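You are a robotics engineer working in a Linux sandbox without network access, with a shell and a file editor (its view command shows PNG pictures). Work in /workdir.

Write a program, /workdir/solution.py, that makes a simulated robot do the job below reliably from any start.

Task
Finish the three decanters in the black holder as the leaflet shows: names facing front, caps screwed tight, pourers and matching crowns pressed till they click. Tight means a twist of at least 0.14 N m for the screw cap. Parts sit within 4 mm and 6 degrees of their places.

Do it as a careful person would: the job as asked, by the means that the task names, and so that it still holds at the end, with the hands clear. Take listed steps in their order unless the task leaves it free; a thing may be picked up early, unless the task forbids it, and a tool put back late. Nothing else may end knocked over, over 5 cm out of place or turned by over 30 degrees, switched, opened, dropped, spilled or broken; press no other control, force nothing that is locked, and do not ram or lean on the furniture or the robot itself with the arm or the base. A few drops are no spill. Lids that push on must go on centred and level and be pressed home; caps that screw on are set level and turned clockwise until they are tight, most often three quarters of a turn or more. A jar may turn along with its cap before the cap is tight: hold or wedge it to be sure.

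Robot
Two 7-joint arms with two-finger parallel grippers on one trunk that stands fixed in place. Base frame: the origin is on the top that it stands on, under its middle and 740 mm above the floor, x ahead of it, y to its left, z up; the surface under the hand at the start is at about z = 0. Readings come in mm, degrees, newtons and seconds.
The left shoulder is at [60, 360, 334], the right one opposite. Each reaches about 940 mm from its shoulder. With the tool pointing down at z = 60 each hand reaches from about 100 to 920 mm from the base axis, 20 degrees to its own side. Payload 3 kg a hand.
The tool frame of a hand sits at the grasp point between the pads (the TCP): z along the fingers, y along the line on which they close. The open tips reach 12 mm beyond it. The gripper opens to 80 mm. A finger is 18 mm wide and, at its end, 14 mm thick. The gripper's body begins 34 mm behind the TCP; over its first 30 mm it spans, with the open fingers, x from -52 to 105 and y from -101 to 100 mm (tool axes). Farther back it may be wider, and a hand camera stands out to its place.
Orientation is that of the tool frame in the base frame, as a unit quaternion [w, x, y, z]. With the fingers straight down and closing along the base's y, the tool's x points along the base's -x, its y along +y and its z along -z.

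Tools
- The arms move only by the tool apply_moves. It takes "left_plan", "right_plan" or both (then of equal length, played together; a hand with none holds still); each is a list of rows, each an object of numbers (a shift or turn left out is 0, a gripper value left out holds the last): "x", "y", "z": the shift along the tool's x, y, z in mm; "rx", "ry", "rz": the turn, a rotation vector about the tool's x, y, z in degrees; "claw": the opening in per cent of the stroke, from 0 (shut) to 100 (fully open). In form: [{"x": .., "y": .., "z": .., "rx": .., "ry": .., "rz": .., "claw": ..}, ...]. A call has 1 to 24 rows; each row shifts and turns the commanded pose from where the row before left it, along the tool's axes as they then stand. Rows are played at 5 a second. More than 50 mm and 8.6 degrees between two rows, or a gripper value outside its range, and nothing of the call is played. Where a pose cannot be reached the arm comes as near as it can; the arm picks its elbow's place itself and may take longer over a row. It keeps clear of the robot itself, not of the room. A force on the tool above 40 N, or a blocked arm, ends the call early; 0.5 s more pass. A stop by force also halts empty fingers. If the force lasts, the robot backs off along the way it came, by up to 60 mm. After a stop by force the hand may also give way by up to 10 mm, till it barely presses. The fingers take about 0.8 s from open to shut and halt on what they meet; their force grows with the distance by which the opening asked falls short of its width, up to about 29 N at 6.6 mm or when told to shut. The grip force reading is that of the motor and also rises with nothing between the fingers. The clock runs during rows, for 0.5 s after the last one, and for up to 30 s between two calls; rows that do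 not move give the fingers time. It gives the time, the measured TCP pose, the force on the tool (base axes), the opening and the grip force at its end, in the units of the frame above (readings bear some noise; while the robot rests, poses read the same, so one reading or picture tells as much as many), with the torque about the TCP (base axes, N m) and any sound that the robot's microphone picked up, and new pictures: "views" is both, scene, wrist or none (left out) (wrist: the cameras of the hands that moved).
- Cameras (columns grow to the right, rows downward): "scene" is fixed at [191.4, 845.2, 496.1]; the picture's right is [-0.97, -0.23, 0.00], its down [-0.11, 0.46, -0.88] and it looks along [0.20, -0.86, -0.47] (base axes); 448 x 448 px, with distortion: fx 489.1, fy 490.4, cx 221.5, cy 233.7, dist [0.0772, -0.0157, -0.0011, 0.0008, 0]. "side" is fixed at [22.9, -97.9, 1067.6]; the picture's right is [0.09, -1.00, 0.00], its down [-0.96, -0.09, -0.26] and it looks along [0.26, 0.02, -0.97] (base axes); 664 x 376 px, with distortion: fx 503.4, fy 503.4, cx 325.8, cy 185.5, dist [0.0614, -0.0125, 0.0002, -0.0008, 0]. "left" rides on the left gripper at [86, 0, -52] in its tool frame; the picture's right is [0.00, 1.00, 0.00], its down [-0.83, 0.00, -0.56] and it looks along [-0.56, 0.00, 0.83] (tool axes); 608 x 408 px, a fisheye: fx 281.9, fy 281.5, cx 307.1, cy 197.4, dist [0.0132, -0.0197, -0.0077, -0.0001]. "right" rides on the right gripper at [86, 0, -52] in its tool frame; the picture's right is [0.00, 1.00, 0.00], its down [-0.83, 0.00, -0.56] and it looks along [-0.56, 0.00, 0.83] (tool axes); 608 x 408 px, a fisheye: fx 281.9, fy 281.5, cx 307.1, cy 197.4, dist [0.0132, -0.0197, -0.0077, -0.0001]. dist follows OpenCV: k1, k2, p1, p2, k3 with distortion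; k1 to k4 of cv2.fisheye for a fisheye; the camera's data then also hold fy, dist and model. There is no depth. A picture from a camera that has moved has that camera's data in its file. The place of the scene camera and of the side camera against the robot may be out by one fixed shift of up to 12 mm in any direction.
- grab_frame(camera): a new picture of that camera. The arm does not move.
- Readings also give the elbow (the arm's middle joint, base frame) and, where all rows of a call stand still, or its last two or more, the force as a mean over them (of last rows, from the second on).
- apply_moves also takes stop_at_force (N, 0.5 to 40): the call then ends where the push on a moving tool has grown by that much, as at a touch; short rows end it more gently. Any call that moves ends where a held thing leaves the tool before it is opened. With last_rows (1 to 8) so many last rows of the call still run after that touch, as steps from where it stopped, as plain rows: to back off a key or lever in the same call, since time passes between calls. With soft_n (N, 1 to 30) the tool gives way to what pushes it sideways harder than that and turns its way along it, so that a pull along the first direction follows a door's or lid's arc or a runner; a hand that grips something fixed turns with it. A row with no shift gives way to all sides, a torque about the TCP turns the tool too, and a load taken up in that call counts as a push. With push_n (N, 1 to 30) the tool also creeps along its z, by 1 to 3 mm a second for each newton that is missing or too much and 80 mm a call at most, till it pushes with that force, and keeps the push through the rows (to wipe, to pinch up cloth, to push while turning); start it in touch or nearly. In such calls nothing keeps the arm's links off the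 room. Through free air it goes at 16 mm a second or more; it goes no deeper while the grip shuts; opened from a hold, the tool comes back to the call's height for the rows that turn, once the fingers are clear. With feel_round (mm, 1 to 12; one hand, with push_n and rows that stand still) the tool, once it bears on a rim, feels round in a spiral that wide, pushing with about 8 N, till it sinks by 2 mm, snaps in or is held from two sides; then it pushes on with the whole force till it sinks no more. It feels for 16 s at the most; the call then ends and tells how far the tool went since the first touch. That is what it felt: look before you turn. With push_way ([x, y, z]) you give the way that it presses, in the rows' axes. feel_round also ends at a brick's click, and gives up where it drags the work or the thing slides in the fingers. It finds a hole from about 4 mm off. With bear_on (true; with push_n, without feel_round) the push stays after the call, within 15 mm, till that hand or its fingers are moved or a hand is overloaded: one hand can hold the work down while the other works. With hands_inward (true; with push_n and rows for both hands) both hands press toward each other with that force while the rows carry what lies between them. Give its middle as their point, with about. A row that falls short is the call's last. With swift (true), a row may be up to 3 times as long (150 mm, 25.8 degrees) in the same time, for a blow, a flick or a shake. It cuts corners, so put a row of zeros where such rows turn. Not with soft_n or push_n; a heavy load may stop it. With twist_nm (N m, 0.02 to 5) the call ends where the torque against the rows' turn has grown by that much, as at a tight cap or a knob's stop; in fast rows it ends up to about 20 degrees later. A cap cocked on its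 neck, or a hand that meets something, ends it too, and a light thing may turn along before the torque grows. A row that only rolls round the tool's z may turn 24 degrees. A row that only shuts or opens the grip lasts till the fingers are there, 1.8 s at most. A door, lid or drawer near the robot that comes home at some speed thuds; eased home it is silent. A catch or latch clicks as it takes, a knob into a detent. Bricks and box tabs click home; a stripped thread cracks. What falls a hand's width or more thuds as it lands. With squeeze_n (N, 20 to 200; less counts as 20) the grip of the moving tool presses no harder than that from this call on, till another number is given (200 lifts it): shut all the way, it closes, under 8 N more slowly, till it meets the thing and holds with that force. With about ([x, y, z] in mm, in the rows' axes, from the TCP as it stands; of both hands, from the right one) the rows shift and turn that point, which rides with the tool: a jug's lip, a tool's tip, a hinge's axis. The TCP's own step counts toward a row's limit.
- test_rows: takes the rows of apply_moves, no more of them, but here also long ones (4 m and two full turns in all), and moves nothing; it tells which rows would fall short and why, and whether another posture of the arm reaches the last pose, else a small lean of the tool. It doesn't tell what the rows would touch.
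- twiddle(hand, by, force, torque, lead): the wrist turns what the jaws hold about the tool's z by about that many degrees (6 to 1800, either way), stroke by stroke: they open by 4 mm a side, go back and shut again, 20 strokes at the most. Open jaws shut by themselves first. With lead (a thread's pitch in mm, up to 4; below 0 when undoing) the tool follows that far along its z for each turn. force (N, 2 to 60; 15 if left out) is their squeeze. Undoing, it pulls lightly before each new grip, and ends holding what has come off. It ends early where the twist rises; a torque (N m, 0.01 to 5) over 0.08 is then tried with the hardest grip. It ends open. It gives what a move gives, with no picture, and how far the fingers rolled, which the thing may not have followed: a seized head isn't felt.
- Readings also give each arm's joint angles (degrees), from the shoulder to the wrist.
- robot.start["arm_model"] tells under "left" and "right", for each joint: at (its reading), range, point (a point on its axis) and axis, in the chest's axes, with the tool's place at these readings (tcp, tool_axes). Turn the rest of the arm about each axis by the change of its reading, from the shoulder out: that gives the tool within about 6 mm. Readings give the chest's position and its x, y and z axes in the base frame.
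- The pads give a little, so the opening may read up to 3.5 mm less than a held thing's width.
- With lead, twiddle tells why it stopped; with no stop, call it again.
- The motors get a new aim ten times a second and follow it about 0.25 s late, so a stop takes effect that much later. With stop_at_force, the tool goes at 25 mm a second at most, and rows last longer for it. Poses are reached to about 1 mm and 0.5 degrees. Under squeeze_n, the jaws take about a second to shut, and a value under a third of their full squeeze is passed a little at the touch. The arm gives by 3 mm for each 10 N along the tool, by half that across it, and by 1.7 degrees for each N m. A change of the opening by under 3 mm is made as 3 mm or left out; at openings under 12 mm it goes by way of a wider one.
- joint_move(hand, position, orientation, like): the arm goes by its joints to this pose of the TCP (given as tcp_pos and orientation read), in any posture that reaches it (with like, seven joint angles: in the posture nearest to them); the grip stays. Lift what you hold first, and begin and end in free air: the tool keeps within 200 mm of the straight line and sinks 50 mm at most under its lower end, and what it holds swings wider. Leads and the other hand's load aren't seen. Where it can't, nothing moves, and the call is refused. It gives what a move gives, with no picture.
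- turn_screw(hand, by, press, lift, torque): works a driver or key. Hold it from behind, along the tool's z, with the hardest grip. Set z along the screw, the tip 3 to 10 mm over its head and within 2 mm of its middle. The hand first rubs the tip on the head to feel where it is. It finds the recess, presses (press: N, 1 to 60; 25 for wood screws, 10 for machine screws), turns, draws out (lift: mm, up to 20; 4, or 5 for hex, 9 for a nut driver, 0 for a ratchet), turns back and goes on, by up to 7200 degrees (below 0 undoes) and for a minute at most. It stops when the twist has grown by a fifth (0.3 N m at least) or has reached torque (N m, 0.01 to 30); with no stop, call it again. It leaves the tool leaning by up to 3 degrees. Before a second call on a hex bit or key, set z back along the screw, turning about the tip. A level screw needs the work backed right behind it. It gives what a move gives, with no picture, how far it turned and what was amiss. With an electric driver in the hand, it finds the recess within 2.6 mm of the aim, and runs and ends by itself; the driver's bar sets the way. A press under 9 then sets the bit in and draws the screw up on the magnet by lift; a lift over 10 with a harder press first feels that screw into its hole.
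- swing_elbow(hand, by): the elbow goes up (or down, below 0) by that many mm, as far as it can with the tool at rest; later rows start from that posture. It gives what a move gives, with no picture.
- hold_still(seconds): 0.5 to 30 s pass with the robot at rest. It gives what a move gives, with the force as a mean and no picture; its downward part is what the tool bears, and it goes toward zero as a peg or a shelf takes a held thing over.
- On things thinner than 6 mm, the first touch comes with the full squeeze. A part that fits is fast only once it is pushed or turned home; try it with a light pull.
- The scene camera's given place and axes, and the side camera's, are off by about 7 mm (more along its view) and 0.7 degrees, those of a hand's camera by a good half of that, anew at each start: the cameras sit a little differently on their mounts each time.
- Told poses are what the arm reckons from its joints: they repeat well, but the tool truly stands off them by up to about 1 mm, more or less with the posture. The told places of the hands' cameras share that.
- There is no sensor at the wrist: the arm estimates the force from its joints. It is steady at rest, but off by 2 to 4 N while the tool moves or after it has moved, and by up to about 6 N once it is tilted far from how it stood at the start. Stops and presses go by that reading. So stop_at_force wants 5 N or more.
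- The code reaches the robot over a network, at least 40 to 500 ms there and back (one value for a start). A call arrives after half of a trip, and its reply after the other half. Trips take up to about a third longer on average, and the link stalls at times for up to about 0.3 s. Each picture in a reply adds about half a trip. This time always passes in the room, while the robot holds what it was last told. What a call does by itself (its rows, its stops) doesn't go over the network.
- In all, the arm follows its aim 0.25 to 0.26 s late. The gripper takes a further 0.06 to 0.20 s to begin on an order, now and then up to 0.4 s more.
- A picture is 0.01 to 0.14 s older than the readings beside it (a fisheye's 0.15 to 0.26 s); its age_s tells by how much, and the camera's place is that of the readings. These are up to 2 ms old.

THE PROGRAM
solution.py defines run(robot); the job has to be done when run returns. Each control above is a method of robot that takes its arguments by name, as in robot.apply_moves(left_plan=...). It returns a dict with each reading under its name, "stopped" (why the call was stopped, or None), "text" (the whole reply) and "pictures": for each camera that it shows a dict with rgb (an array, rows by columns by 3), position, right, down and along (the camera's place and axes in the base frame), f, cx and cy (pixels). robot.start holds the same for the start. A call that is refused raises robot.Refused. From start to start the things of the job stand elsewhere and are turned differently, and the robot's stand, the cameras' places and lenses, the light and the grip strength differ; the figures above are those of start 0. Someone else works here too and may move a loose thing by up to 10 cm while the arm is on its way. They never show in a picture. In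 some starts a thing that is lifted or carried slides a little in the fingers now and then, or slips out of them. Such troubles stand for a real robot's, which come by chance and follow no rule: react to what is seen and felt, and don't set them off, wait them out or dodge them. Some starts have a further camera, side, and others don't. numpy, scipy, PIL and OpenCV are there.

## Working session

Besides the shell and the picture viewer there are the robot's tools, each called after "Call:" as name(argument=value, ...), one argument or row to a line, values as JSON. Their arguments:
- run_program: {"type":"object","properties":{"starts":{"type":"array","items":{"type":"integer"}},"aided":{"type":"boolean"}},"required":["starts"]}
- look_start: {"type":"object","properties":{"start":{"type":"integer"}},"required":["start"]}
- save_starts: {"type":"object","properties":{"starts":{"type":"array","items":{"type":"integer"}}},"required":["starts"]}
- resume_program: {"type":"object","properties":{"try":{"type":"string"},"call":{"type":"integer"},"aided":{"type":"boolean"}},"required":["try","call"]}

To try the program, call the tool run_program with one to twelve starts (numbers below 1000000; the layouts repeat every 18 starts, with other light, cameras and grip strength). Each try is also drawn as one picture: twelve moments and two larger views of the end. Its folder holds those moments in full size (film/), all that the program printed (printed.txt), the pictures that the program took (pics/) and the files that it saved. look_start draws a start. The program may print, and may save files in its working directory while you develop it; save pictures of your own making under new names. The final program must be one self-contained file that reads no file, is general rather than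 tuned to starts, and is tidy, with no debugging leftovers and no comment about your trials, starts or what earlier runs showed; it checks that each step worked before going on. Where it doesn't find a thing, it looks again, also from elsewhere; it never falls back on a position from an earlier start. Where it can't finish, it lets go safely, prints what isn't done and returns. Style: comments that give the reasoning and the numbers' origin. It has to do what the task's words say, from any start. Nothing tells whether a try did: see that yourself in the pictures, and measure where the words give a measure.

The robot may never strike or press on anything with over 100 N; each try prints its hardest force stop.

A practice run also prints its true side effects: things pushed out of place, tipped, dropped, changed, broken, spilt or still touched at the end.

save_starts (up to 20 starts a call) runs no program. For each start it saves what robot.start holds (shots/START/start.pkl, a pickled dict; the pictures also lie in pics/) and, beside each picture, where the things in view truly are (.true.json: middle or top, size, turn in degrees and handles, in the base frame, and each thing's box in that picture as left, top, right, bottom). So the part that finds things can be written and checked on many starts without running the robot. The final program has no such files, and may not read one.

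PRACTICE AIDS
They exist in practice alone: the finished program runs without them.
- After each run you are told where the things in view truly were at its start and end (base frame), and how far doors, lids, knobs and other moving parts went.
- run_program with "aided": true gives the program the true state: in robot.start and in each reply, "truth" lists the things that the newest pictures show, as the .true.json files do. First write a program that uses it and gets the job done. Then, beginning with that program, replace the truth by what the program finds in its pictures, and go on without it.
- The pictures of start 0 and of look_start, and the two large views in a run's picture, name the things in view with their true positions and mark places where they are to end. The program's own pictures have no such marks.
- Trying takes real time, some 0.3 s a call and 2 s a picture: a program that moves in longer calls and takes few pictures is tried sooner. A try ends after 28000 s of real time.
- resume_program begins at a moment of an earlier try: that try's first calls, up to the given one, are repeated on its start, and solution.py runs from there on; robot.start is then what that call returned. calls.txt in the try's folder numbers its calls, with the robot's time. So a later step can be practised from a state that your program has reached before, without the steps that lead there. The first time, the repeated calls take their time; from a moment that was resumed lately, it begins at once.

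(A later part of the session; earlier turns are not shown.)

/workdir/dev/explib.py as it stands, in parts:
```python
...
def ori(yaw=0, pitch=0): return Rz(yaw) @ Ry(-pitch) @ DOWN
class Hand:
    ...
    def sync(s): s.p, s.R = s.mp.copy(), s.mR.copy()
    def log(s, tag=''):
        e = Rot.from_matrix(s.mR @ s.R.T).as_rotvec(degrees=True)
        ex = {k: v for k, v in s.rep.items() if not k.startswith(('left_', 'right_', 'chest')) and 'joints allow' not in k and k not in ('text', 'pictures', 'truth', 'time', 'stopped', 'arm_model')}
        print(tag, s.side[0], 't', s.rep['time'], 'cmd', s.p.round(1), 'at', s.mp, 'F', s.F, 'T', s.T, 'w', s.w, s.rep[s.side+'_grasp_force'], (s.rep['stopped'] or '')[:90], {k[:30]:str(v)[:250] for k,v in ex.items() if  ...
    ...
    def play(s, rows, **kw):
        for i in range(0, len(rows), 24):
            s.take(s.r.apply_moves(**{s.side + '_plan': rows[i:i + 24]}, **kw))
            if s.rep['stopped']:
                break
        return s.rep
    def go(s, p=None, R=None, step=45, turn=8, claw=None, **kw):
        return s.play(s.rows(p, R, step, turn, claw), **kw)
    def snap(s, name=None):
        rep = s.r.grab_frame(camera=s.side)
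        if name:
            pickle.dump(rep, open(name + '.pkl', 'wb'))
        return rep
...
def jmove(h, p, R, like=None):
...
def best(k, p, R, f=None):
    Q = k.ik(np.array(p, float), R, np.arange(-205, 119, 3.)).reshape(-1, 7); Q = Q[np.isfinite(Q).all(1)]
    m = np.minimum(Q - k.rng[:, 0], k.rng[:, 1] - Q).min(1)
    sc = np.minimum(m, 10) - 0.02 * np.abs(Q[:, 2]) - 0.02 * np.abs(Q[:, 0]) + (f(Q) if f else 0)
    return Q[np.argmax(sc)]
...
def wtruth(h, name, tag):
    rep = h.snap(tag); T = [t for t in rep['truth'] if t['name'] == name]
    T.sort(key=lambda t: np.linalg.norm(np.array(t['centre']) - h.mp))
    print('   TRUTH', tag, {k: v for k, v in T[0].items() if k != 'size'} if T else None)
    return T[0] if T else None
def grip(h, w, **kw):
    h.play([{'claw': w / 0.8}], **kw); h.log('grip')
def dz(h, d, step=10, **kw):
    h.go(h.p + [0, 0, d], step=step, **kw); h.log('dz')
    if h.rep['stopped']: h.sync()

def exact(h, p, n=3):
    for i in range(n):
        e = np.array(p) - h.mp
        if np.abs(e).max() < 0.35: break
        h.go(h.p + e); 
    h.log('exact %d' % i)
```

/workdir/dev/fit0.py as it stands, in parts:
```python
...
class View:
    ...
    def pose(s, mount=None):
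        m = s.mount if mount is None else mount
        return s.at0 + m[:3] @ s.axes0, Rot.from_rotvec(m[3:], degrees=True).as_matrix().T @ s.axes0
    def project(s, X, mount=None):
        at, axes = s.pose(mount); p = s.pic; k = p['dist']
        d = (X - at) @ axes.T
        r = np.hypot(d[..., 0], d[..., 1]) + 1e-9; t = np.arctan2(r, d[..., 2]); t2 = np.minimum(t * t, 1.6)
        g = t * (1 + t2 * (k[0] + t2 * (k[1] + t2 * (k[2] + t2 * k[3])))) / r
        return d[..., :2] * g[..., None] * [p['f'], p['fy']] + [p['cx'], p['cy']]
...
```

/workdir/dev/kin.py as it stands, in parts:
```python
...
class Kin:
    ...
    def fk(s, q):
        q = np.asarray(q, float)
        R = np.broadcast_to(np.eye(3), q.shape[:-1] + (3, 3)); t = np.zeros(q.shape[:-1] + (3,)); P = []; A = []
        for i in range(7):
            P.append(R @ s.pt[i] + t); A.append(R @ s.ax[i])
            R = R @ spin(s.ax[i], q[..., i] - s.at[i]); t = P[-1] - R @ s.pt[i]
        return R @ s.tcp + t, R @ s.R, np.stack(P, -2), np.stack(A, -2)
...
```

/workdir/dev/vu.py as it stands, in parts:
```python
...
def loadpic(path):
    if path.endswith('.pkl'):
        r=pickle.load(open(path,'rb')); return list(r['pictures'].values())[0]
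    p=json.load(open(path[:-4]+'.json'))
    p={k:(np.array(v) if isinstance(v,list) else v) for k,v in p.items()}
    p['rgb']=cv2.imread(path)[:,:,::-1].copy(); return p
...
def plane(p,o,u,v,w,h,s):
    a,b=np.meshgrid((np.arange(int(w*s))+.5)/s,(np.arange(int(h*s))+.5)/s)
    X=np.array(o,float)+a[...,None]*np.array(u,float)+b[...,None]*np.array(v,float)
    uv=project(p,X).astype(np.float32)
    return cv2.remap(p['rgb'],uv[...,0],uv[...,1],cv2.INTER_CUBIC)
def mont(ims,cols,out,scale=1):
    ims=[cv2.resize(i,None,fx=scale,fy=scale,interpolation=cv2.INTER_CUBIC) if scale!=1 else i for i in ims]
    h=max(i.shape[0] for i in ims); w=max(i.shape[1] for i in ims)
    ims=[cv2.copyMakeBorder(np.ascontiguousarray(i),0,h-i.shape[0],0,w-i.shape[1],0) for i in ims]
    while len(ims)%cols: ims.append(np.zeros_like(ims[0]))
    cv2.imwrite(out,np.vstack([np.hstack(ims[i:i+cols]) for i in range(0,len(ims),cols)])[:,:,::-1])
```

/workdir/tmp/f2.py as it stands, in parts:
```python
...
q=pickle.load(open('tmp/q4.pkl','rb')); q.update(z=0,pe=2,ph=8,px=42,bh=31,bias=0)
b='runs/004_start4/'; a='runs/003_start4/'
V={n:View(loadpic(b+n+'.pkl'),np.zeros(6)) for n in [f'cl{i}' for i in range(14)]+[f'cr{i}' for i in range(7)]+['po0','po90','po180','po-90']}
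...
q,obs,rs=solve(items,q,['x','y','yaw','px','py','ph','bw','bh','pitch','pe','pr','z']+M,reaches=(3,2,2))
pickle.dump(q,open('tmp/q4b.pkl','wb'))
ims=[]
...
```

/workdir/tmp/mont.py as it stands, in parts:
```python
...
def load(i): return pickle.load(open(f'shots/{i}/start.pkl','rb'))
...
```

Call:
resume_program(
  try="005_start4",
  call=40,
  aided=true,
)

```text
start 4: the program ran to its end; ended at 220 s after 107 calls; force stops 0; side effects: none; picture: runs/011_start4/film.png
truly, at the start (base frame, mm): red decanter middle [476.0, 349.0, 68.0], turned -70.0 degrees; neck collar middle [496.0, 271.0, 6.0], turned -127.0 degrees; blue decanter middle [385.0, 235.0, 68.0], turned 3.0 degrees; neck collar middle [452.0, 179.0, 6.0], turned -171.0 degrees; green decanter middle [312.0, 347.0, 68.0], turned -39.0 degrees; neck collar middle [379.0, 69.0, 6.0], turned -177.0 degrees; pourer middle [245.0, -215.0, 15.0], turned -90.0 degrees; screw cap middle [337.0, -167.0, 18.0], turned -97.0 degrees; red crown middle [442.0, -261.0, 24.0], turned -85.0 degrees; pourer middle [245.0, -270.0, 15.0], turned -90.0 degrees; screw cap middle [376.0, -292.0, 18.0], turned -95.0 degrees; blue crown middle [445.0, -353.0, 24.0], turned -79.0 degrees; pourer middle [245.0, -325.0, 15.0], turned -90.0 degrees; screw cap middle [367.0, -373.0, 18.0], turned -96.0 degrees; green crown middle [475.0, -148.0, 24.0], turned 168.0 degrees; decanter leaflet middle [620.0, 8.0, 133.0], turned -89.0 degrees
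truly, at the end (base frame, mm): red decanter middle [476.0, 349.0, 68.0], turned -70.0 degrees; neck collar middle [496.0, 271.0, 6.0], turned -127.0 degrees; blue decanter middle [295.0, 60.0, 76.0], turned 91.0 degrees; neck collar middle [295.0, 60.0, 120.0], turned 180.0 degrees; green decanter middle [312.0, 347.0, 68.0], turned -39.0 degrees; neck collar middle [379.0, 69.0, 6.0], turned -177.0 degrees; pourer middle [295.0, 60.0, 145.0], turned 1.0 degrees; screw cap middle [295.0, 60.0, 145.0], turned 21.0 degrees; red crown middle [442.0, -261.0, 24.0], turned -85.0 degrees; pourer middle [245.0, -270.0, 15.0], turned -90.0 degrees; screw cap middle [376.0, -292.0, 18.0], turned -95.0 degrees; blue crown middle [445.0, -353.0, 24.0], turned -79.0 degrees; pourer middle [245.0, -325.0, 15.0], turned -90.0 degrees; screw cap middle [367.0, -373.0, 18.0], turned -96.0 degrees; green crown middle [475.0, -148.0, 24.0], turned 168.0 degrees; decanter leaflet middle [620.0, 8.0, 133.0], turned -89.0 degrees
H x {'name': 'screw cap', 'centre': [296.0, 58.0, 151.0], 'yaw': 20.0, 'tilt': 1, 'foot_top_z': [134.0, 169.0]}
screw cap (0, 0) from [ 0.2 -0.2] to [ 0.2 -0.7] z 160.4 F [ 0.  -0.9 -2.7] None 31.8
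   TRUTH x {'name': 'screw cap', 'centre': [296.0, 59.0, 151.0], 'yaw': 20.0, 'tilt': 0, 'foot_top_z': [134.0, 169.0]}
dz l t 142.1 cmd [295.7  59.6 147. ] at [295.6  59.  160.8] F [ 1.  -1.3 -3.4] T [0.18 0.15 0.19] w 31.8 40.7 stopped in row 8 (left hand): the force on the tool changed by as much as was asked; the c 
 l t 142.8 cmd [295.6  59.  160.8] at [295.6  59.  160.9] F [ 0.9 -1.4 -3.4] T [0.19 0.15 0.18] w 31.8 41.2  
   TRUTH s3 {'name': 'screw cap', 'centre': [296.0, 59.0, 151.0], 'yaw': 20.0, 'tilt': 0, 'foot_top_z': [134.0, 169.0]}
twiddle l t 194.5 cmd [295.2  60.  154.9] at [295.2  60.  154.9] F [ 0.3 -1.8  0.3] T [0.23 0.09 0.06] w 49.3 0.1 the twist at the wrist rose to the torque asked for {'fingers rolled': '717.0', 'strokes': '6'}
 -8.7, 15.9, 159.5, 6.1, 28.9, -64.7]
left_elbow: [70.8, 322.9, 657.9]
right_tcp_pos: [449.5, -400.2, 519.4]
right_orientation: [0.0, 0.0, 1.0, 0.0]
right_contact_force: [-0.1, 1.0, 0.0]
right_mean force: [-0.17, 0.99, 0.04]
right_torque: [-0.1, 0.07, -0.02]
right_gripper_width: 80.1
right_grasp_force: 0.0
right_joint angles: [-0.7, -29.2, -3.8, 120.0, -1.9, 89.1, -4.0]
right_elbow: [-22.0, -364.1, 650.1]
chest position: [0.0, 0.1, 334.2]
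chest axes: [[1.0, 0.0, 0.0], [0.0, 1.0, 0.0], [0.0, 0.0, 1.0]]
fingers rolled: 717.0
strokes: 6
stopped: the twist at the wrist rose to the torque asked for the twist at the wrist rose to the torque asked for
   TRUTH s4 {'name': 'screw cap', 'centre': [295.0, 60.0, 145.0], 'yaw': 20.0, 'tilt': 0, 'foot_top_z': [128.0, 163.0]}
twiddle l t 207.2 cmd [295.2  59.2 154.6] at [295.2  59.2 154.6] F [ 0.1 -1.8  0.3] T [ 0.28  0.1  -0.06] w 49.3 0.0 the twist at the wrist rose to the torque asked for {'fingers rolled': '2.0', 'strokes': '2'}
 the twist at the wrist rose to the torque asked for
   TRUTH s4 {'name': 'screw cap', 'centre': [295.0, 60.0, 145.0], 'yaw': 21.0, 'tilt': 0, 'foot_top_z': [128.0, 163.0]}
twiddle l t 220.3 cmd [295.7  59.3 154.6] at [295.7  59.3 154.6] F [ 1.  -0.5 -0.8] T [ 0.05  0.07 -0.12] w 49.7 0.1 the twist at the wrist rose to the torque asked for {'fingers rolled': '9.0', 'strokes': '2'}
 the twist at the wrist rose to the torque asked for
   TRUTH s4 {'name': 'screw cap', 'centre': [295.0, 60.0, 145.0], 'yaw': 21.0, 'tilt': 0, 'foot_top_z': [128.0, 163.0]}
```

```bash
cd /workdir; cut -c1-200 runs/011_start4/printed.txt | head -44
```

```text
exact 1 l t 47.8 cmd [ 245.2 -215.1   29.2] at [ 245.8 -215.2   29.2] F [ 0.4 -0.2 -0.8] T [0.1  0.13 0.07] w 45.5 0.1  
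grip l t 49.0 cmd [ 245.2 -215.1   29.2] at [ 245.8 -215.3   29.3] F [ 0.  -0.2 -0.4] T [0.06 0.11 0.05] w 22.4 41.0  
dz l t 50.1 cmd [ 245.2 -215.1   49.2] at [ 245.8 -215.3   49.3] F [ 0.3  0.9 -0.9] T [ 0.01  0.15 -0.15] w 22.4 40.8  
dz l t 51.5 cmd [ 245.2 -215.1  199.2] at [ 246.4 -214.7  199. ] F [ 0.6  0.6 -0.4] T [-0.13  0.01 -0.03] w 22.4 41.4  
pourer (5, 0) from [4.8 0. ] to [ 5.1 -0.4] z 170.5 F [ 0.  -0.5  0.1] None 22.4
   TRUTH x {'name': 'pourer', 'centre': [301.0, 59.0, 157.0], 'yaw': 0.0, 'tilt': 0, 'foot_top_z': [144.0, 171.0]}
pourer (4, 0) from [ 4.  -0.2] to [ 4.3 -0.5] z 170.9 F [ 0.6 -0.1  1.4] None 22.4
   TRUTH x {'name': 'pourer', 'centre': [300.0, 59.0, 157.0], 'yaw': 0.0, 'tilt': 0, 'foot_top_z': [144.0, 171.0]}
pourer (3, 0) from [ 3.  -0.5] to [ 3.1 -0.9] z 170.5 F [ 0.9 -0.9  0.3] None 22.4
   TRUTH x {'name': 'pourer', 'centre': [299.0, 58.0, 157.0], 'yaw': 0.0, 'tilt': 0, 'foot_top_z': [144.0, 171.0]}
pourer (0, 3) from [0.3 2.1] to [0.4 2.8] z 170.7 F [ 0.8 -0.6  0.6] None 22.4
   TRUTH x {'name': 'pourer', 'centre': [296.0, 62.0, 157.0], 'yaw': 0.0, 'tilt': 1, 'foot_top_z': [144.0, 171.0]}
pourer (2, 0) from [ 2.2 -0.8] to [ 2.3 -0.2] z 170.6 F [ 0.7 -0.2  0.4] None 22.4
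   TRUTH x {'name': 'pourer', 'centre': [298.0, 59.0, 157.0], 'yaw': 0.0, 'tilt': 1, 'foot_top_z': [144.0, 171.0]}
pourer (0, -2) from [ 0.6 -2.4] to [ 0.6 -2.1] z 170.8 F [-0.4  0.4  0.4] None 22.4
   TRUTH x {'name': 'pourer', 'centre': [296.0, 57.0, 157.0], 'yaw': 0.0, 'tilt': 1, 'foot_top_z': [144.0, 171.0]}
pourer (0, 0) from [-0.3 -0.6] to [-0.4 -0.4] z 160.2 F [-0.7 -0.1  2.6] None 22.4
   TRUTH x {'name': 'pourer', 'centre': [295.0, 59.0, 147.0], 'yaw': 0.0, 'tilt': 0, 'foot_top_z': [133.0, 160.0]}
dz l t 85.9 cmd [295.7  59.6 153. ] at [295.2  59.1 160.3] F [-0.4  0.8  3.4] T [0.01 0.18 0.02] w 22.4 41.4 stopped in row 5 (left hand): the force on the tool changed by as much as was asked; the c 
dz l t 86.7 cmd [295.2  59.1 158.3] at [296.   58.9 160.2] F [-2.   1.6  6.6] T [0.05 0.17 0.01] w 22.4 41.2  
dz l t 87.4 cmd [295.2  59.1 156.3] at [296.1  58.7 160.1] F [-2.9  3.  11.9] T [0.08 0.17 0.02] w 22.4 40.7  
dz l t 88.4 cmd [295.2  59.1 154.3] at [296.3  59.3 159. ] F [-3.8  4.3 15.7] T [0.07 0.17 0.06] w 22.4 41.4  {'heard': 'snap'}
dz l t 89.1 cmd [295.2  59.1 152.3] at [296.4  58.9 159.1] F [-4.3  5.3 20.2] T [0.13 0.17 0.06] w 22.4 41.0  
grip l t 91.1 cmd [295.2  59.1 152.3] at [296.2  59.2 159. ] F [ 0.4 -0.4 -0.4] T [ 0.01  0.08 -0.03] w 60.2 0.0  
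dz l t 92.1 cmd [295.2  59.1 202.3] at [295.9  59.5 202.8] F [ 0.2 -0.9  0.2] T [ 0.14  0.06 -0.06] w 60.2 0.1  
   TRUTH p5 {'name': 'pourer', 'centre': [296.0, 59.0, 145.0], 'yaw': 0.0, 'tilt': 0, 'foot_top_z': [132.0, 159.0]}
   TRUTH s0 {'name': 'screw cap', 'centre': [337.0, -167.0, 18.0], 'yaw': -97.0, 'tilt': 0, 'foot_top_z': [0.0, 35.0]}
exact 1 l t 99.3 cmd [ 337.5 -166.8   29. ] at [ 337.5 -167.3   27.7] F [ 0.3 -0.1 -0.7] T [-0.05  0.12  0.05] w 60.2 0.0  
grip l t 100.4 cmd [ 337.5 -166.8   29. ] at [ 337.5 -167.3   27.6] F [ 0.3 -0.2 -0.6] T [-0.04  0.12  0.05] w 32.2 40.7  
dz l t 101.4 cmd [ 337.5 -166.8   49. ] at [ 337.3 -166.3   47.5] F [ 1.6 -1.6 -0.8] T [ 0.13  0.23 -0.23] w 32.2 41.2  
dz l t 102.7 cmd [ 337.5 -166.8  209. ] at [ 338.5 -167.1  207.8] F [-1.4  0.1 -0.4] T [ 0.06 -0.08 -0.06] w 32.2 40.5  
screw cap (5, 0) from [4.4 0.1] to [ 5.2 -0.2] z 181.4 F [ 0.4 -0.9  1.1] None 32.2
   TRUTH x {'name': 'screw cap', 'centre': [301.0, 59.0, 172.0], 'yaw': 22.0, 'tilt': 1, 'foot_top_z': [154.0, 190.0]}
screw cap (4, 0) from [ 4.  -0.4] to [ 4.  -0.1] z 180.7 F [ 0.4 -1.2  0.3] None 32.2
   TRUTH x {'name': 'screw cap', 'centre': [299.0, 59.0, 171.0], 'yaw': 22.0, 'tilt': 2, 'foot_top_z': [153.0, 190.0]}
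screw cap (3, 0) from [ 3.5 -0.2] to [ 3.4 -0.1] z 179.7 F [-0.3 -0.2 -0.6] None 32.2
   TRUTH x {'name': 'screw cap', 'centre': [299.0, 59.0, 170.0], 'yaw': 21.0, 'tilt': 3, 'foot_top_z': [152.0, 189.0]}
screw cap (0, 3) from [-0.3  2.8] to [0.6 2.5] z 160.7 F [ 0.7 -2.5  0.2] None 31.8
   TRUTH x {'name': 'screw cap', 'centre': [296.0, 62.0, 151.0], 'yaw': 20.0, 'tilt': 1, 'foot_top_z': [134.0, 169.0]}
screw cap (2, 0) from [ 2.2 -0.4] to [ 2.2 -0.4] z 180.0 F [-0.1 -0.5  0.7] None 31.8
   TRUTH x {'name': 'screw cap', 'centre': [298.0, 59.0, 171.0], 'yaw': 20.0, 'tilt': 1, 'foot_top_z': [153.0, 189.0]}
screw cap (0, -2) from [-0.1 -2.4] to [-0.1 -1.6] z 160.8 F [0.5 0.3 1.3] None 31.8
   TRUTH x {'name': 'screw cap', 'centre': [296.0, 58.0, 151.0], 'yaw': 20.0, 'tilt': 1, 'foot_top_z': [134.0, 169.0]}
screw cap (0, 0) from [ 0.2 -0.2] to [ 0.2 -0.7] z 160.4 F [ 0.  -0.9 -2.7] None 31.8
```

```bash
cd /workdir; cat > dev/e9.py <<'EOF'
def feel(h, P, z0, depth, offs, name, push):
    for o in offs:
        p = [P[0] + o[0], P[1] + o[1], z0]
        h.go([p[0], p[1], z0 + 12]); h.go(p, step=4)
        p0 = h.p.copy()
        h.go(h.p + [0, 0, -depth], step=5, stop_at_force=6)
        print(name, o, 'to', (h.mp[:2] - P).round(1), 'z', h.mp[2], 'F', h.F, h.rep.get('heard'), h.w)
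        h.play([{}] * 4, push_n=push, feel_round=4); h.log('feel'); print('   ', h.rep['stopped'])
        t = wtruth(h, name, 'x')
        if h.rep.get('heard'): return
        h.sync(); h.go(h.p + [0, 0, 8]); h.log('up'); h.sync(); h.go([h.p[0], h.p[1], z0], step=15); h.log('up')
def run(robot):
    L, R = Hand(robot, 'left'), Hand(robot, 'right')
    P = np.array([295.7, 59.6])
    L.go([245.7, -215.2, 200], ori(-90)); L.go([245.7, -215.2, 60], claw=45)
    L.go([245.7, -215.2, 29], step=20); exact(L, [245.7, -215.2, 29]); grip(L, 0)
    if L.w > 26: return
    dz(L, 20); dz(L, 150, 40)
    L.go([*P, 199], ori(0)); L.go([*P, 180])
    feel(L, P, 178, 22, [(2.5, 0), (0, 3), (-2, -2), (-3, 1)], 'pourer', 8)
    L.go([*P, 178]); dz(L, -25, 5, stop_at_force=6)
    L.play([{}] * 6, push_n=26); L.log('push')
    grip(L, 60); L.sync(); dz(L, 50, 30); L.sync(); wtruth(L, 'pourer', 'p5')
    L.go([337.7, -167, 220], ori(-90)); L.go([337.7, -167, 80]); L.go(); t = wtruth(L, 'screw cap', 's0')
    p = [t['centre'][0] + .7, t['centre'][1], 28]
    L.go(p, step=20); exact(L, p); grip(L, 0); dz(L, 20); dz(L, 160, 40)
    L.go([*P, 208], ori(30)); L.go([*P, 196])
    feel(L, P, 192, 38, [(3, 0), (-2, 2.5), (-3, -1)], 'screw cap', 8)
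EOF
cat dev/explib.py dev/kin.py dev/e9.py > solution.py
```

```text
(no output)
```

Call:
resume_program(
  try="005_start4",
  call=40,
  aided=true,
)

```text
start 4: the program ran to its end; ended at 191 s after 79 calls; force stops 0; side effects: decanter cap is still touched; picture: runs/012_start4/film.png
truly, at the start (base frame, mm): red decanter middle [476.0, 349.0, 68.0], turned -70.0 degrees; neck collar middle [496.0, 271.0, 6.0], turned -127.0 degrees; blue decanter middle [385.0, 235.0, 68.0], turned 3.0 degrees; neck collar middle [452.0, 179.0, 6.0], turned -171.0 degrees; green decanter middle [312.0, 347.0, 68.0], turned -39.0 degrees; neck collar middle [379.0, 69.0, 6.0], turned -177.0 degrees; pourer middle [245.0, -215.0, 15.0], turned -90.0 degrees; screw cap middle [337.0, -167.0, 18.0], turned -97.0 degrees; red crown middle [442.0, -261.0, 24.0], turned -85.0 degrees; pourer middle [245.0, -270.0, 15.0], turned -90.0 degrees; screw cap middle [376.0, -292.0, 18.0], turned -95.0 degrees; blue crown middle [445.0, -353.0, 24.0], turned -79.0 degrees; pourer middle [245.0, -325.0, 15.0], turned -90.0 degrees; screw cap middle [367.0, -373.0, 18.0], turned -96.0 degrees; green crown middle [475.0, -148.0, 24.0], turned 168.0 degrees; decanter leaflet middle [620.0, 8.0, 133.0], turned -89.0 degrees
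truly, at the end (base frame, mm): red decanter middle [476.0, 349.0, 68.0], turned -70.0 degrees; neck collar middle [496.0, 271.0, 6.0], turned -127.0 degrees; blue decanter middle [291.0, 59.0, 108.0], turned 90.0 degrees; neck collar middle [289.0, 58.0, 152.0], turned -170.0 degrees; green decanter middle [312.0, 347.0, 68.0], turned -39.0 degrees; neck collar middle [379.0, 69.0, 6.0], turned -177.0 degrees; pourer middle [290.0, 57.0, 178.0], turned 0.0 degrees; screw cap middle [289.0, 57.0, 183.0], turned 14.0 degrees; red crown middle [442.0, -261.0, 24.0], turned -85.0 degrees; pourer middle [245.0, -270.0, 15.0], turned -90.0 degrees; screw cap middle [376.0, -292.0, 18.0], turned -95.0 degrees; blue crown middle [445.0, -353.0, 24.0], turned -79.0 degrees; pourer middle [245.0, -325.0, 15.0], turned -90.0 degrees; screw cap middle [367.0, -373.0, 18.0], turned -96.0 degrees; green crown middle [475.0, -148.0, 24.0], turned 168.0 degrees; decanter leaflet middle [620.0, 8.0, 133.0], turned -89.0 degrees
-0.1] T [ 0.07  0.02 -0.02] w 32.2 41.1  
dz l t 143.4 cmd [ 337.5 -167.2   48.7] at [ 338.3 -166.9   47.8] F [-0.7  0.2 -1.6] T [-0.01 -0.04 -0.13] w 32.2 40.9  
dz l t 144.8 cmd [ 337.5 -167.2  208.7] at [ 338.6 -166.8  208.2] F [ 0.8 -0.2 -1.4] T [0.12 0.07 0.02] w 32.2 41.1  
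screw cap (3, 0) to [3.6 0.3] z 181.3 F [-0.5 -0.3 -0.7] None 32.2
feel l t 156.3 cmd [298.7  59.6 154. ] at [298.   60.  162.3] F [-1.4 -0.7  1.3] T [ 0.1  -0.09  0.12] w 31.8 41.6 stopped in row 4 (left hand): it sank and bears again, or is held from two sides; the comm {'the left tool went since the f': '[-1.2, 0.4, -18.9]'}
    stopped in row 4 (left hand): it sank and bears again, or is held from two sides; the commanded pose is now the measured one
   TRUTH x {'name': 'screw cap', 'centre': [298.0, 60.0, 152.0], 'yaw': 19.0, 'tilt': 5, 'foot_top_z': [133.0, 171.0]}
up l t 157.2 cmd [298.   60.  170.3] at [298.   60.2 170.3] F [-0.4 -0.8  0.3] T [ 0.17  0.04 -0.2 ] w 31.8 41.1  
up l t 158.2 cmd [298.   60.2 192. ] at [297.8  60.2 191.4] F [ 1.  -1.6 -0.8] T [ 0.16  0.15 -0.05] w 31.8 40.6  
screw cap (-2, 2.5) to [-1.6  2. ] z 183.2 F [ 0.7 -0.9  0.4] None 31.8
feel l t 165.7 cmd [293.7  62.1 154. ] at [295.   61.  161.1] F [-1.2 -0.9 -0.7] T [ 0.11 -0.11  0.03] w 31.8 41.2 stopped in row 4 (left hand): it sank and bears again, or is held from two sides; the comm {'the left tool went since the f': '[0.5, -0.4, -21.5]'}
    stopped in row 4 (left hand): it sank and bears again, or is held from two sides; the commanded pose is now the measured one
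   TRUTH x {'name': 'screw cap', 'centre': [296.0, 61.0, 151.0], 'yaw': 18.0, 'tilt': 1, 'foot_top_z': [134.0, 169.0]}
up l t 166.6 cmd [295.   61.  169.1] at [295.3  61.4 168.3] F [ 0.4 -1.6 -3.1] T [ 0.04 -0.07  0.  ] w 31.8 40.9  
up l t 167.5 cmd [295.3  61.4 192. ] at [294.9  60.6 193.5] F [ 1.5 -1.1 -2.9] T [ 0.11  0.25 -0.14] w 31.8 40.5  
screw cap (-3, -1) to [-3.1 -1.8] z 160.8 F [ 0.7 -0.4 -2.3] None 31.8
feel l t 188.7 cmd [292.7  58.6 154. ] at [289.5  56.2 161.4] F [2.1 0.5 4. ] T [ 0.32 -0.22  0.11] w 31.8 40.9  {'the left tool went since the f': '[-3.5, -1.6, 0.7]'}
    None
   TRUTH x {'name': 'screw cap', 'centre': [291.0, 57.0, 152.0], 'yaw': 14.0, 'tilt': 2, 'foot_top_z': [134.0, 170.0]}
up l t 189.6 cmd [289.5  56.2 169.4] at [288.6  56.8 166.9] F [ 2.9 -0.1 -4.6] T [ 0.07 -0.4  -0.16] w 31.8 41.3  
up l t 190.5 cmd [288.6  56.8 192. ] at [288.6  56.8 192.7] F [ 0.8 -1.6 -3.4] T [ 0.27 -0.03 -0.13] w 31.8 41.2
```

```bash
cd /workdir; cut -c1-420 runs/012_start4/printed.txt | tail -n +5 | grep -v '^up' | head -44
```

```text
pourer (2.5, 0) to [ 2.9 -0.8] z 171.0 F [-0.3 -0.2  0. ] None 22.4
feel l t 66.7 cmd [298.2  59.6 156. ] at [295.3  60.2 160.3] F [0.7 0.1 0.5] T [ 0.1   0.24 -0.03] w 22.4 41.0 stopped in row 4 (left hand): it sank and bears again, or is held from two sides; the comm {'the left tool went since the f': '[-3.7, 1.4, -10.6]'}
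    stopped in row 4 (left hand): it sank and bears again, or is held from two sides; the commanded pose is now the measured one
   TRUTH x {'name': 'pourer', 'centre': [295.0, 60.0, 147.0], 'yaw': 0.0, 'tilt': 1, 'foot_top_z': [133.0, 160.0]}
pourer (0, 3) to [0.1 1.9] z 160.6 F [ 0.7 -1.2  1.4] None 22.4
feel l t 89.2 cmd [295.7  62.6 156. ] at [295.8  61.4 160.4] F [-1.3 -1.4  8.1] T [-0.07  0.18  0.01] w 22.4 41.1  {'the left tool went since the f': '[-0.1, -0.4, 0.0]'}
    None
   TRUTH x {'name': 'pourer', 'centre': [296.0, 61.0, 147.0], 'yaw': 1.0, 'tilt': 0, 'foot_top_z': [133.0, 160.0]}
pourer (-2, -2) to [-1.  -2.4] z 170.9 F [ 0.8 -0.5  0. ] None 22.4
feel l t 101.2 cmd [293.7  57.6 156. ] at [294.2  60.7 160.2] F [ 0.9 -0.7  0.8] T [0.13 0.05 0.11] w 22.4 41.1 stopped in row 4 (left hand): it sank and bears again, or is held from two sides; the comm {'the left tool went since the f': '[-0.2, 4.0, -10.6]'}
    stopped in row 4 (left hand): it sank and bears again, or is held from two sides; the commanded pose is now the measured one
   TRUTH x {'name': 'pourer', 'centre': [294.0, 60.0, 147.0], 'yaw': 0.0, 'tilt': 0, 'foot_top_z': [133.0, 160.0]}
pourer (-3, 1) to [-2.8  1. ] z 160.7 F [ 1.  -1.2  1.7] None 22.4
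feel l t 123.6 cmd [292.7  60.6 156. ] at [296.5  60.8 160.3] F [-1.7 -0.2  8.4] T [ 0.03  0.26 -0.04] w 22.4 40.6  {'the left tool went since the f': '[2.7, 0.5, 0.0]'}
    None
   TRUTH x {'name': 'pourer', 'centre': [296.0, 60.0, 147.0], 'yaw': 0.0, 'tilt': 1, 'foot_top_z': [133.0, 160.0]}
dz l t 127.6 cmd [295.7  59.6 153. ] at [295.8  59.9 160.3] F [-0.8 -1.   1.7] T [ 0.31 -0.01  0.16] w 22.4 40.4 stopped in row 5 (left hand): the force on the tool changed by as much as was asked; the c 
push l t 129.3 cmd [295.8  59.9 160.3] at [297.   58.7 159.2] F [-6.7  3.4 28. ] T [0.39 0.12 0.14] w 22.4 41.1  {'heard': 'snap'}
grip l t 131.5 cmd [295.8  59.9 160.3] at [296.9  58.7 159. ] F [-0.5 -2.5 -0.2] T [ 0.29 -0.01  0.08] w 60.2 0.1  
dz l t 132.4 cmd [296.9  58.7 209. ] at [296.1  60.1 199.8] F [ 1.8 -1.3  0.7] T [ 0.13  0.17 -0.12] w 60.2 0.0  
   TRUTH p5 {'name': 'pourer', 'centre': [296.0, 59.0, 145.0], 'yaw': 0.0, 'tilt': 0, 'foot_top_z': [132.0, 159.0]}
   TRUTH s0 {'name': 'screw cap', 'centre': [337.0, -167.0, 18.0], 'yaw': -97.0, 'tilt': 0, 'foot_top_z': [0.0, 35.0]}
exact 2 l t 141.1 cmd [ 337.5 -167.2   28.7] at [ 338.  -166.9   28.3] F [-0.5  0.   0. ] T [ 0.08  0.01 -0.02] w 60.2 0.0  
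grip l t 142.2 cmd [ 337.5 -167.2   28.7] at [ 338.  -166.9   28.2] F [-0.4  0.1 -0.1] T [ 0.07  0.02 -0.02] w 32.2 41.1  
dz l t 143.4 cmd [ 337.5 -167.2   48.7] at [ 338.3 -166.9   47.8] F [-0.7  0.2 -1.6] T [-0.01 -0.04 -0.13] w 32.2 40.9  
dz l t 144.8 cmd [ 337.5 -167.2  208.7] at [ 338.6 -166.8  208.2] F [ 0.8 -0.2 -1.4] T [0.12 0.07 0.02] w 32.2 41.1  
screw cap (3, 0) to [3.6 0.3] z 181.3 F [-0.5 -0.3 -0.7] None 32.2
feel l t 156.3 cmd [298.7  59.6 154. ] at [298.   60.  162.3] F [-1.4 -0.7  1.3] T [ 0.1  -0.09  0.12] w 31.8 41.6 stopped in row 4 (left hand): it sank and bears again, or is held from two sides; the comm {'the left tool went since the f': '[-1.2, 0.4, -18.9]'}
    stopped in row 4 (left hand): it sank and bears again, or is held from two sides; the commanded pose is now the measured one
   TRUTH x {'name': 'screw cap', 'centre': [298.0, 60.0, 152.0], 'yaw': 19.0, 'tilt': 5, 'foot_top_z': [133.0, 171.0]}
screw cap (-2, 2.5) to [-1.6  2. ] z 183.2 F [ 0.7 -0.9  0.4] None 31.8
feel l t 165.7 cmd [293.7  62.1 154. ] at [295.   61.  161.1] F [-1.2 -0.9 -0.7] T [ 0.11 -0.11  0.03] w 31.8 41.2 stopped in row 4 (left hand): it sank and bears again, or is held from two sides; the comm {'the left tool went since the f': '[0.5, -0.4, -21.5]'}
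    stopped in row 4 (left hand): it sank and bears again, or is held from two sides; the commanded pose is now the measured one
   TRUTH x {'name': 'screw cap', 'centre': [296.0, 61.0, 151.0], 'yaw': 18.0, 'tilt': 1, 'foot_top_z': [134.0, 169.0]}
screw cap (-3, -1) to [-3.1 -1.8] z 160.8 F [ 0.7 -0.4 -2.3] None 31.8
feel l t 188.7 cmd [292.7  58.6 154. ] at [289.5  56.2 161.4] F [2.1 0.5 4. ] T [ 0.32 -0.22  0.11] w 31.8 40.9  {'the left tool went since the f': '[-3.5, -1.6, 0.7]'}
    None
   TRUTH x {'name': 'screw cap', 'centre': [291.0, 57.0, 152.0], 'yaw': 14.0, 'tilt': 2, 'foot_top_z': [134.0, 170.0]}
```

```bash
cd /workdir; cat > dev/e10.py <<'EOF'
def run(robot):
    L, R = Hand(robot, 'left'), Hand(robot, 'right')
    kl, kr = Kin(robot.start, 'left'), Kin(robot.start, 'right')
    L.go(L.p + [0, 0, 120])
    p = [400, -230, 400]; Rr = ori(90, 56)
    jmove(R, p, Rr, best(kr, p, Rr))
    for i, yaw in enumerate((0, 90, -90)):
        p = [400, 170, 330]
        jmove(L, p, ori(yaw), best(kl, p, ori(yaw))); L.go()
        rep = R.snap(); rep['L'] = (L.mp, L.mR, L.j); pickle.dump(rep, open(f'h{i}.pkl', 'wb'))
    pickle.dump(robot.start, open('start.pkl', 'wb'))
EOF
cat dev/explib.py dev/kin.py dev/e10.py > solution.py
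```

```text
(no output)
```

Call:
run_program(
  starts=[4],
)

```text
start 4: the program ran to its end; ended at 17 s after 11 calls; force stops 0; side effects: none; picture: runs/013_start4/film.png
truly, at the start (base frame, mm): red decanter middle [476.0, 349.0, 68.0], turned -70.0 degrees; neck collar middle [496.0, 271.0, 6.0], turned -127.0 degrees; blue decanter middle [385.0, 235.0, 68.0], turned 3.0 degrees; neck collar middle [452.0, 179.0, 6.0], turned -171.0 degrees; green decanter middle [312.0, 347.0, 68.0], turned -39.0 degrees; neck collar middle [379.0, 69.0, 6.0], turned -177.0 degrees; pourer middle [245.0, -215.0, 15.0], turned -90.0 degrees; screw cap middle [337.0, -167.0, 18.0], turned -97.0 degrees; red crown middle [442.0, -261.0, 24.0], turned -85.0 degrees; pourer middle [245.0, -270.0, 15.0], turned -90.0 degrees; screw cap middle [376.0, -292.0, 18.0], turned -95.0 degrees; blue crown middle [445.0, -353.0, 24.0], turned -79.0 degrees; pourer middle [245.0, -325.0, 15.0], turned -90.0 degrees; screw cap middle [367.0, -373.0, 18.0], turned -96.0 degrees; green crown middle [475.0, -148.0, 24.0], turned 168.0 degrees; decanter leaflet middle [620.0, 8.0, 133.0], turned -89.0 degrees
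truly, at the end (base frame, mm): red decanter middle [476.0, 349.0, 68.0], turned -70.0 degrees; neck collar middle [496.0, 271.0, 6.0], turned -127.0 degrees; blue decanter middle [385.0, 235.0, 68.0], turned 3.0 degrees; neck collar middle [452.0, 179.0, 6.0], turned -171.0 degrees; green decanter middle [312.0, 347.0, 68.0], turned -39.0 degrees; neck collar middle [379.0, 69.0, 6.0], turned -177.0 degrees; pourer middle [245.0, -215.0, 15.0], turned -90.0 degrees; screw cap middle [337.0, -167.0, 18.0], turned -97.0 degrees; red crown middle [442.0, -261.0, 24.0], turned -85.0 degrees; pourer middle [245.0, -270.0, 15.0], turned -90.0 degrees; screw cap middle [376.0, -292.0, 18.0], turned -95.0 degrees; blue crown middle [445.0, -353.0, 24.0], turned -79.0 degrees; pourer middle [245.0, -325.0, 15.0], turned -90.0 degrees; screw cap middle [367.0, -373.0, 18.0], turned -96.0 degrees; green crown middle [475.0, -148.0, 24.0], turned 168.0 degrees; decanter leaflet middle [620.0, 8.0, 133.0], turned -89.0 degrees
jmove like [   3.  -37.   -6.  153.   54.   76. -112.] maxdj 121.0 dt 4.8
 r t 4.8 cmd [ 400. -230.  400.] at [ 399.5 -229.9  400. ] F [-1.1  1.3 -1.4] T [ 0.39 -0.06 -0.25] w 80.1 0.1  
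jmove like [  1. -31.  26. 147.  15.  62.  17.] maxdj 53.0 dt 5.8
 l t 7.0 cmd [400. 170. 330.] at [400.  170.3 330.4] F [ 1.6 -1.   0.3] T [0.17 0.12 0.03] w 80.1 0.1  
jmove like [  1. -31.  26. 147.  15.  62. 107.] maxdj 90.0 dt 2.9
 l t 10.7 cmd [400. 170. 330.] at [400.3 170.2 329.9] F [ 1.7 -0.1  0.6] T [0.05 0.23 0.04] w 80.1 0.1  
jmove like [  1. -31.  26. 147.  15.  62. -73.] maxdj 179.0 dt 5.1
 l t 16.6 cmd [400. 170. 330.] at [400.2 169.7 329.4] F [ 0.9 -0.1  1.1] T [ 0.09  0.11 -0.06] w 80.1 0.0
```

```bash
cd /workdir; cat > tmp/h.py <<'EOF'
import sys; sys.path.insert(0,'dev')
from vu import *; from kin import *
st=pickle.load(open('runs/013_start4/start.pkl','rb')); k=Kin(st,'left')
ims=[]
for i in range(3):
    r=pickle.load(open(f'runs/013_start4/h{i}.pkl','rb')); p=r['pictures']['right']; tp,R,j=r['L']
    # plane y=170: u=+x, v=-z
    s=1.0
    im=plane(p,[400-260,170,330+360],[1,0,0],[0,0,-1],480,400,s).copy()
    for a in range(-250,250,50): cv2.line(im,(int((260+a)*s),0),(int((260+a)*s),400),(255,0,255) if a==0 else (0,200,200),1)
    for a in range(0,400,50): cv2.line(im,(0,int((360-a)*s)),(480,int((360-a)*s)),(255,0,255) if a==0 else (0,200,200),1)
    ims.append(im)
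    print(k.fk(j)[2].round())
mont(ims,3,'tmp/a.png')
EOF
python3 tmp/h.py
```

```text
[[  60.  360.  334.]
 [  60.  360.  334.]
 [-102.  363.  605.]
 [ -39.  326.  644.]
 [ 316.  196.  537.]
 [ 316.  196.  537.]
 [ 400.  170.  431.]]
[[  60.  360.  334.]
 [  60.  360.  334.]
 [-103.  363.  605.]
 [ -40.  325.  643.]
 [ 315.  196.  537.]
 [ 315.  196.  537.]
 [ 400.  170.  430.]]
[[  60.  360.  334.]
 [  60.  360.  334.]
 [-100.  366.  607.]
 [ -37.  329.  644.]
 [ 317.  197.  537.]
 [ 317.  197.  537.]
 [ 400.  170.  430.]]
```

View /workdir/tmp/a.png

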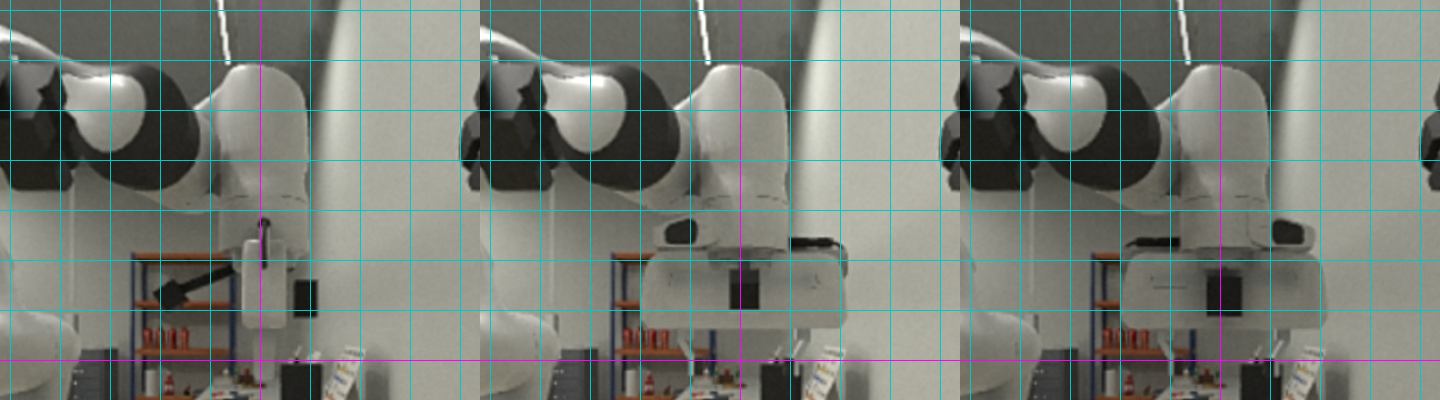

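```bash
cd /workdir; cat > tmp/h.py <<'EOF'
import sys; sys.path.insert(0,'dev')
from vu import *; from kin import *
ims=[]
for i,y in ((0,170),(1,170)):
    r=pickle.load(open(f'runs/013_start4/h{i}.pkl','rb')); p=r['pictures']['right']; tp,R,j=r['L']
    s=2.5
    im=plane(p,[400-130,y,330+160],[1,0,0],[0,0,-1],250,190,s).copy()
    im=np.clip((im.astype(float)-30)*1.5,0,255).astype(np.uint8)
    for a in range(-120,130,20): cv2.line(im,(int((130+a)*s),0),(int((130+a)*s),8 if a else 500),(255,0,255),1); cv2.putText(im,str(a),(int((130+a)*s)-10,20),0,.35,(255,255,0))
    for a in range(-20,160,20): cv2.line(im,(0,int((160-a)*s)),(8 if a else 700,int((160-a)*s)),(255,0,255),1); cv2.putText(im,str(a),(10,int((160-a)*s)+4),0,.35,(255,255,0))
    ims.append(im)
mont(ims,2,'tmp/a.png')
EOF
python3 tmp/h.py
```

```text
(no output)
```

View /workdir/tmp/a.png

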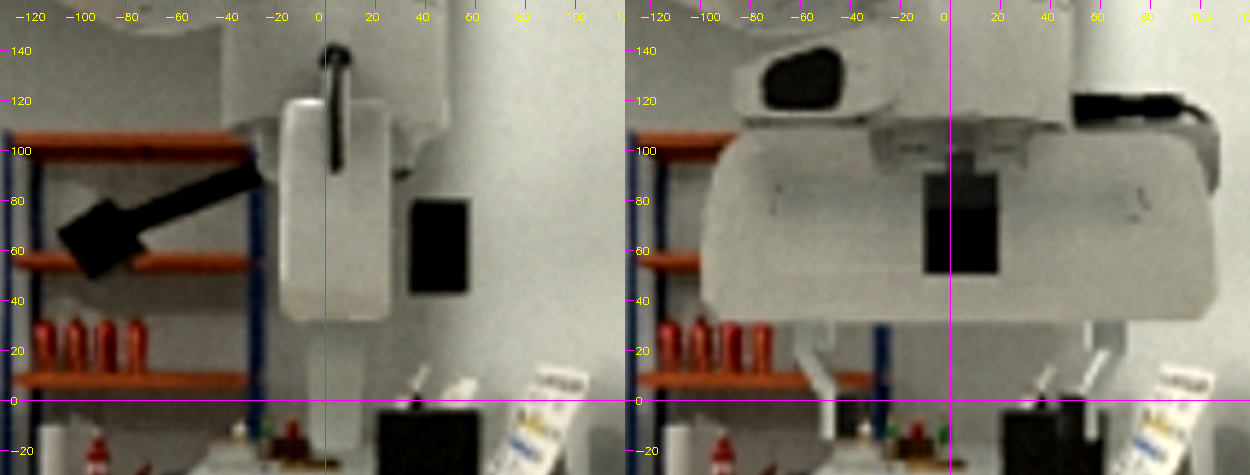

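```bash
cd /workdir; cat > tmp/h.py <<'EOF'
import sys,glob; sys.path.insert(0,'dev')
from fit0 import *; from vu import loadpic, mont
q=pickle.load(open('tmp/q4b.pkl','rb'))
b='runs/004_start4/'; a='runs/003_start4/'
V={n:View(loadpic(b+n+'.pkl'),np.zeros(6)) for n in [f'cl{i}' for i in range(14)]+[f'cr{i}' for i in range(7)]}
V.update({n:View(loadpic(a+n+'.pkl'),np.zeros(6)) for n in ['hold0','hold1','dec0']})
V['d0']=View(loadpic('runs/005_start4/d0.pkl'),np.zeros(6))
for n,v in V.items(): s='R' if n[:2]=='cr' else 'L'; v.mount=np.array([q[s+str(i)] for i in range(6)])
ims=[]
for (x,y,yaw) in [(385.7,235,3),(312.7,347,-39),(476.7,349,-70)]:
    c=[]
    for n,v in V.items():
        at,_=v.pose()
        for f in range(4):
            t=np.radians(yaw+90*f); nr=np.array([np.cos(t),np.sin(t),0]); u=np.array([-nr[1],nr[0],0]); o=np.array([x,y,55])+26*nr
            d=at-o; cs=d@nr/np.linalg.norm(d); uv=v.project(o)
            if cs>.2 and 30<uv[0]<570 and 30<uv[1]<380:
                A,B=np.meshgrid(np.arange(-30,30,.5),np.arange(55,-58,-.5)); P=o+A[...,None]*u+B[...,None]*[0,0,1]; g=v.project(P).astype(np.float32)
                im=cv2.remap(v.pic['rgb'],g[...,0],g[...,1],cv2.INTER_CUBIC); cv2.putText(im,f'{n} {f} {cs:.1f} {np.linalg.norm(d):.0f}',(0,10),0,.35,(255,255,0))
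                c.append((cs/np.linalg.norm(d),im))
    c.sort(key=lambda a:-a[0]); ims+=[c[i][1] for i in np.linspace(0,len(c)*.7,10).astype(int)]
mont(ims,10,'tmp/a.png')
EOF
python3 tmp/h.py
```

```text
(no output)
```

View /workdir/tmp/a.png

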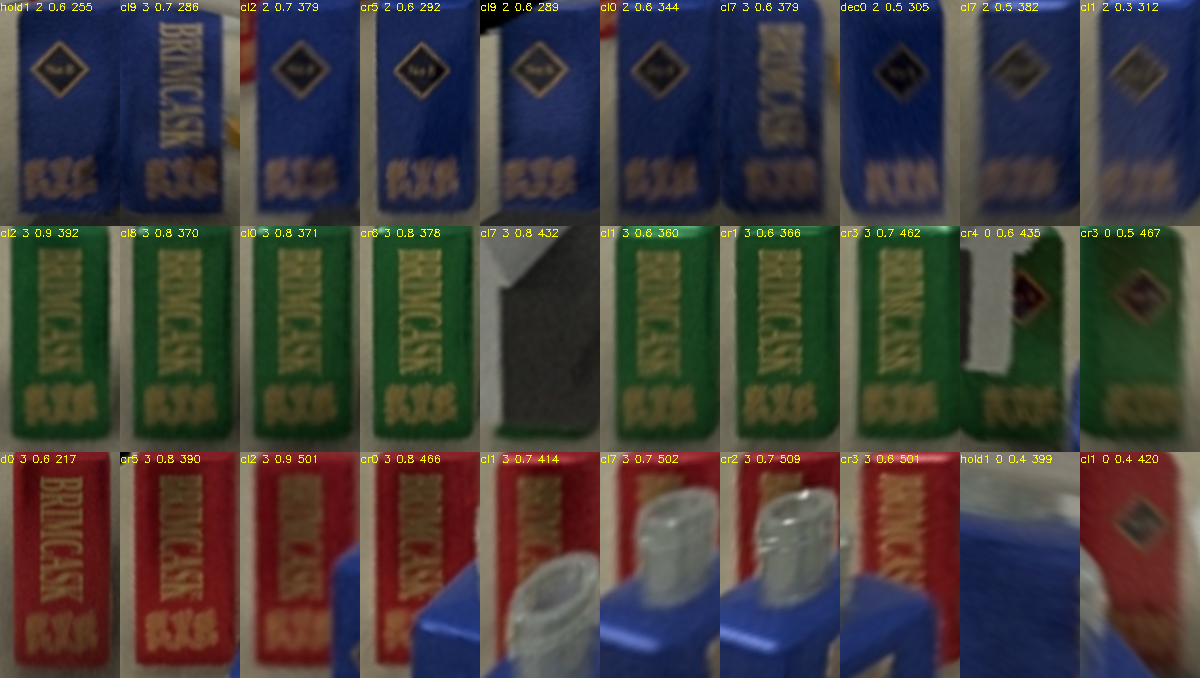

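```bash
mkdir -p /workdir/src; cd /workdir; python3 - <<'EOF'
import pickle,numpy as np
s=pickle.load(open('shots/0/start.pkl','rb'))
m=s['arm_model']['left']
print({k:np.round(v,2).tolist() for k,v in m.items()})
print([k for k in s])
print({k:(v if k!='rgb' else v.shape) for k,v in s['pictures']['left'].items()})
for i in range(18):
    s=pickle.load(open(f'shots/{i}/start.pkl','rb')); print(i,s['left_tcp_pos'],s['right_tcp_pos'],s['chest position'], s['arm_model']['left']['point'][0], list(s['pictures']))
EOF
```

```text
Traceback (most recent call last):
  File "<stdin>", line 4, in <module>
numpy._core._exceptions._UFuncOutputCastingError: Cannot cast ufunc 'multiply' output from dtype('float64') to dtype('bool') with casting rule 'same_kind'
```

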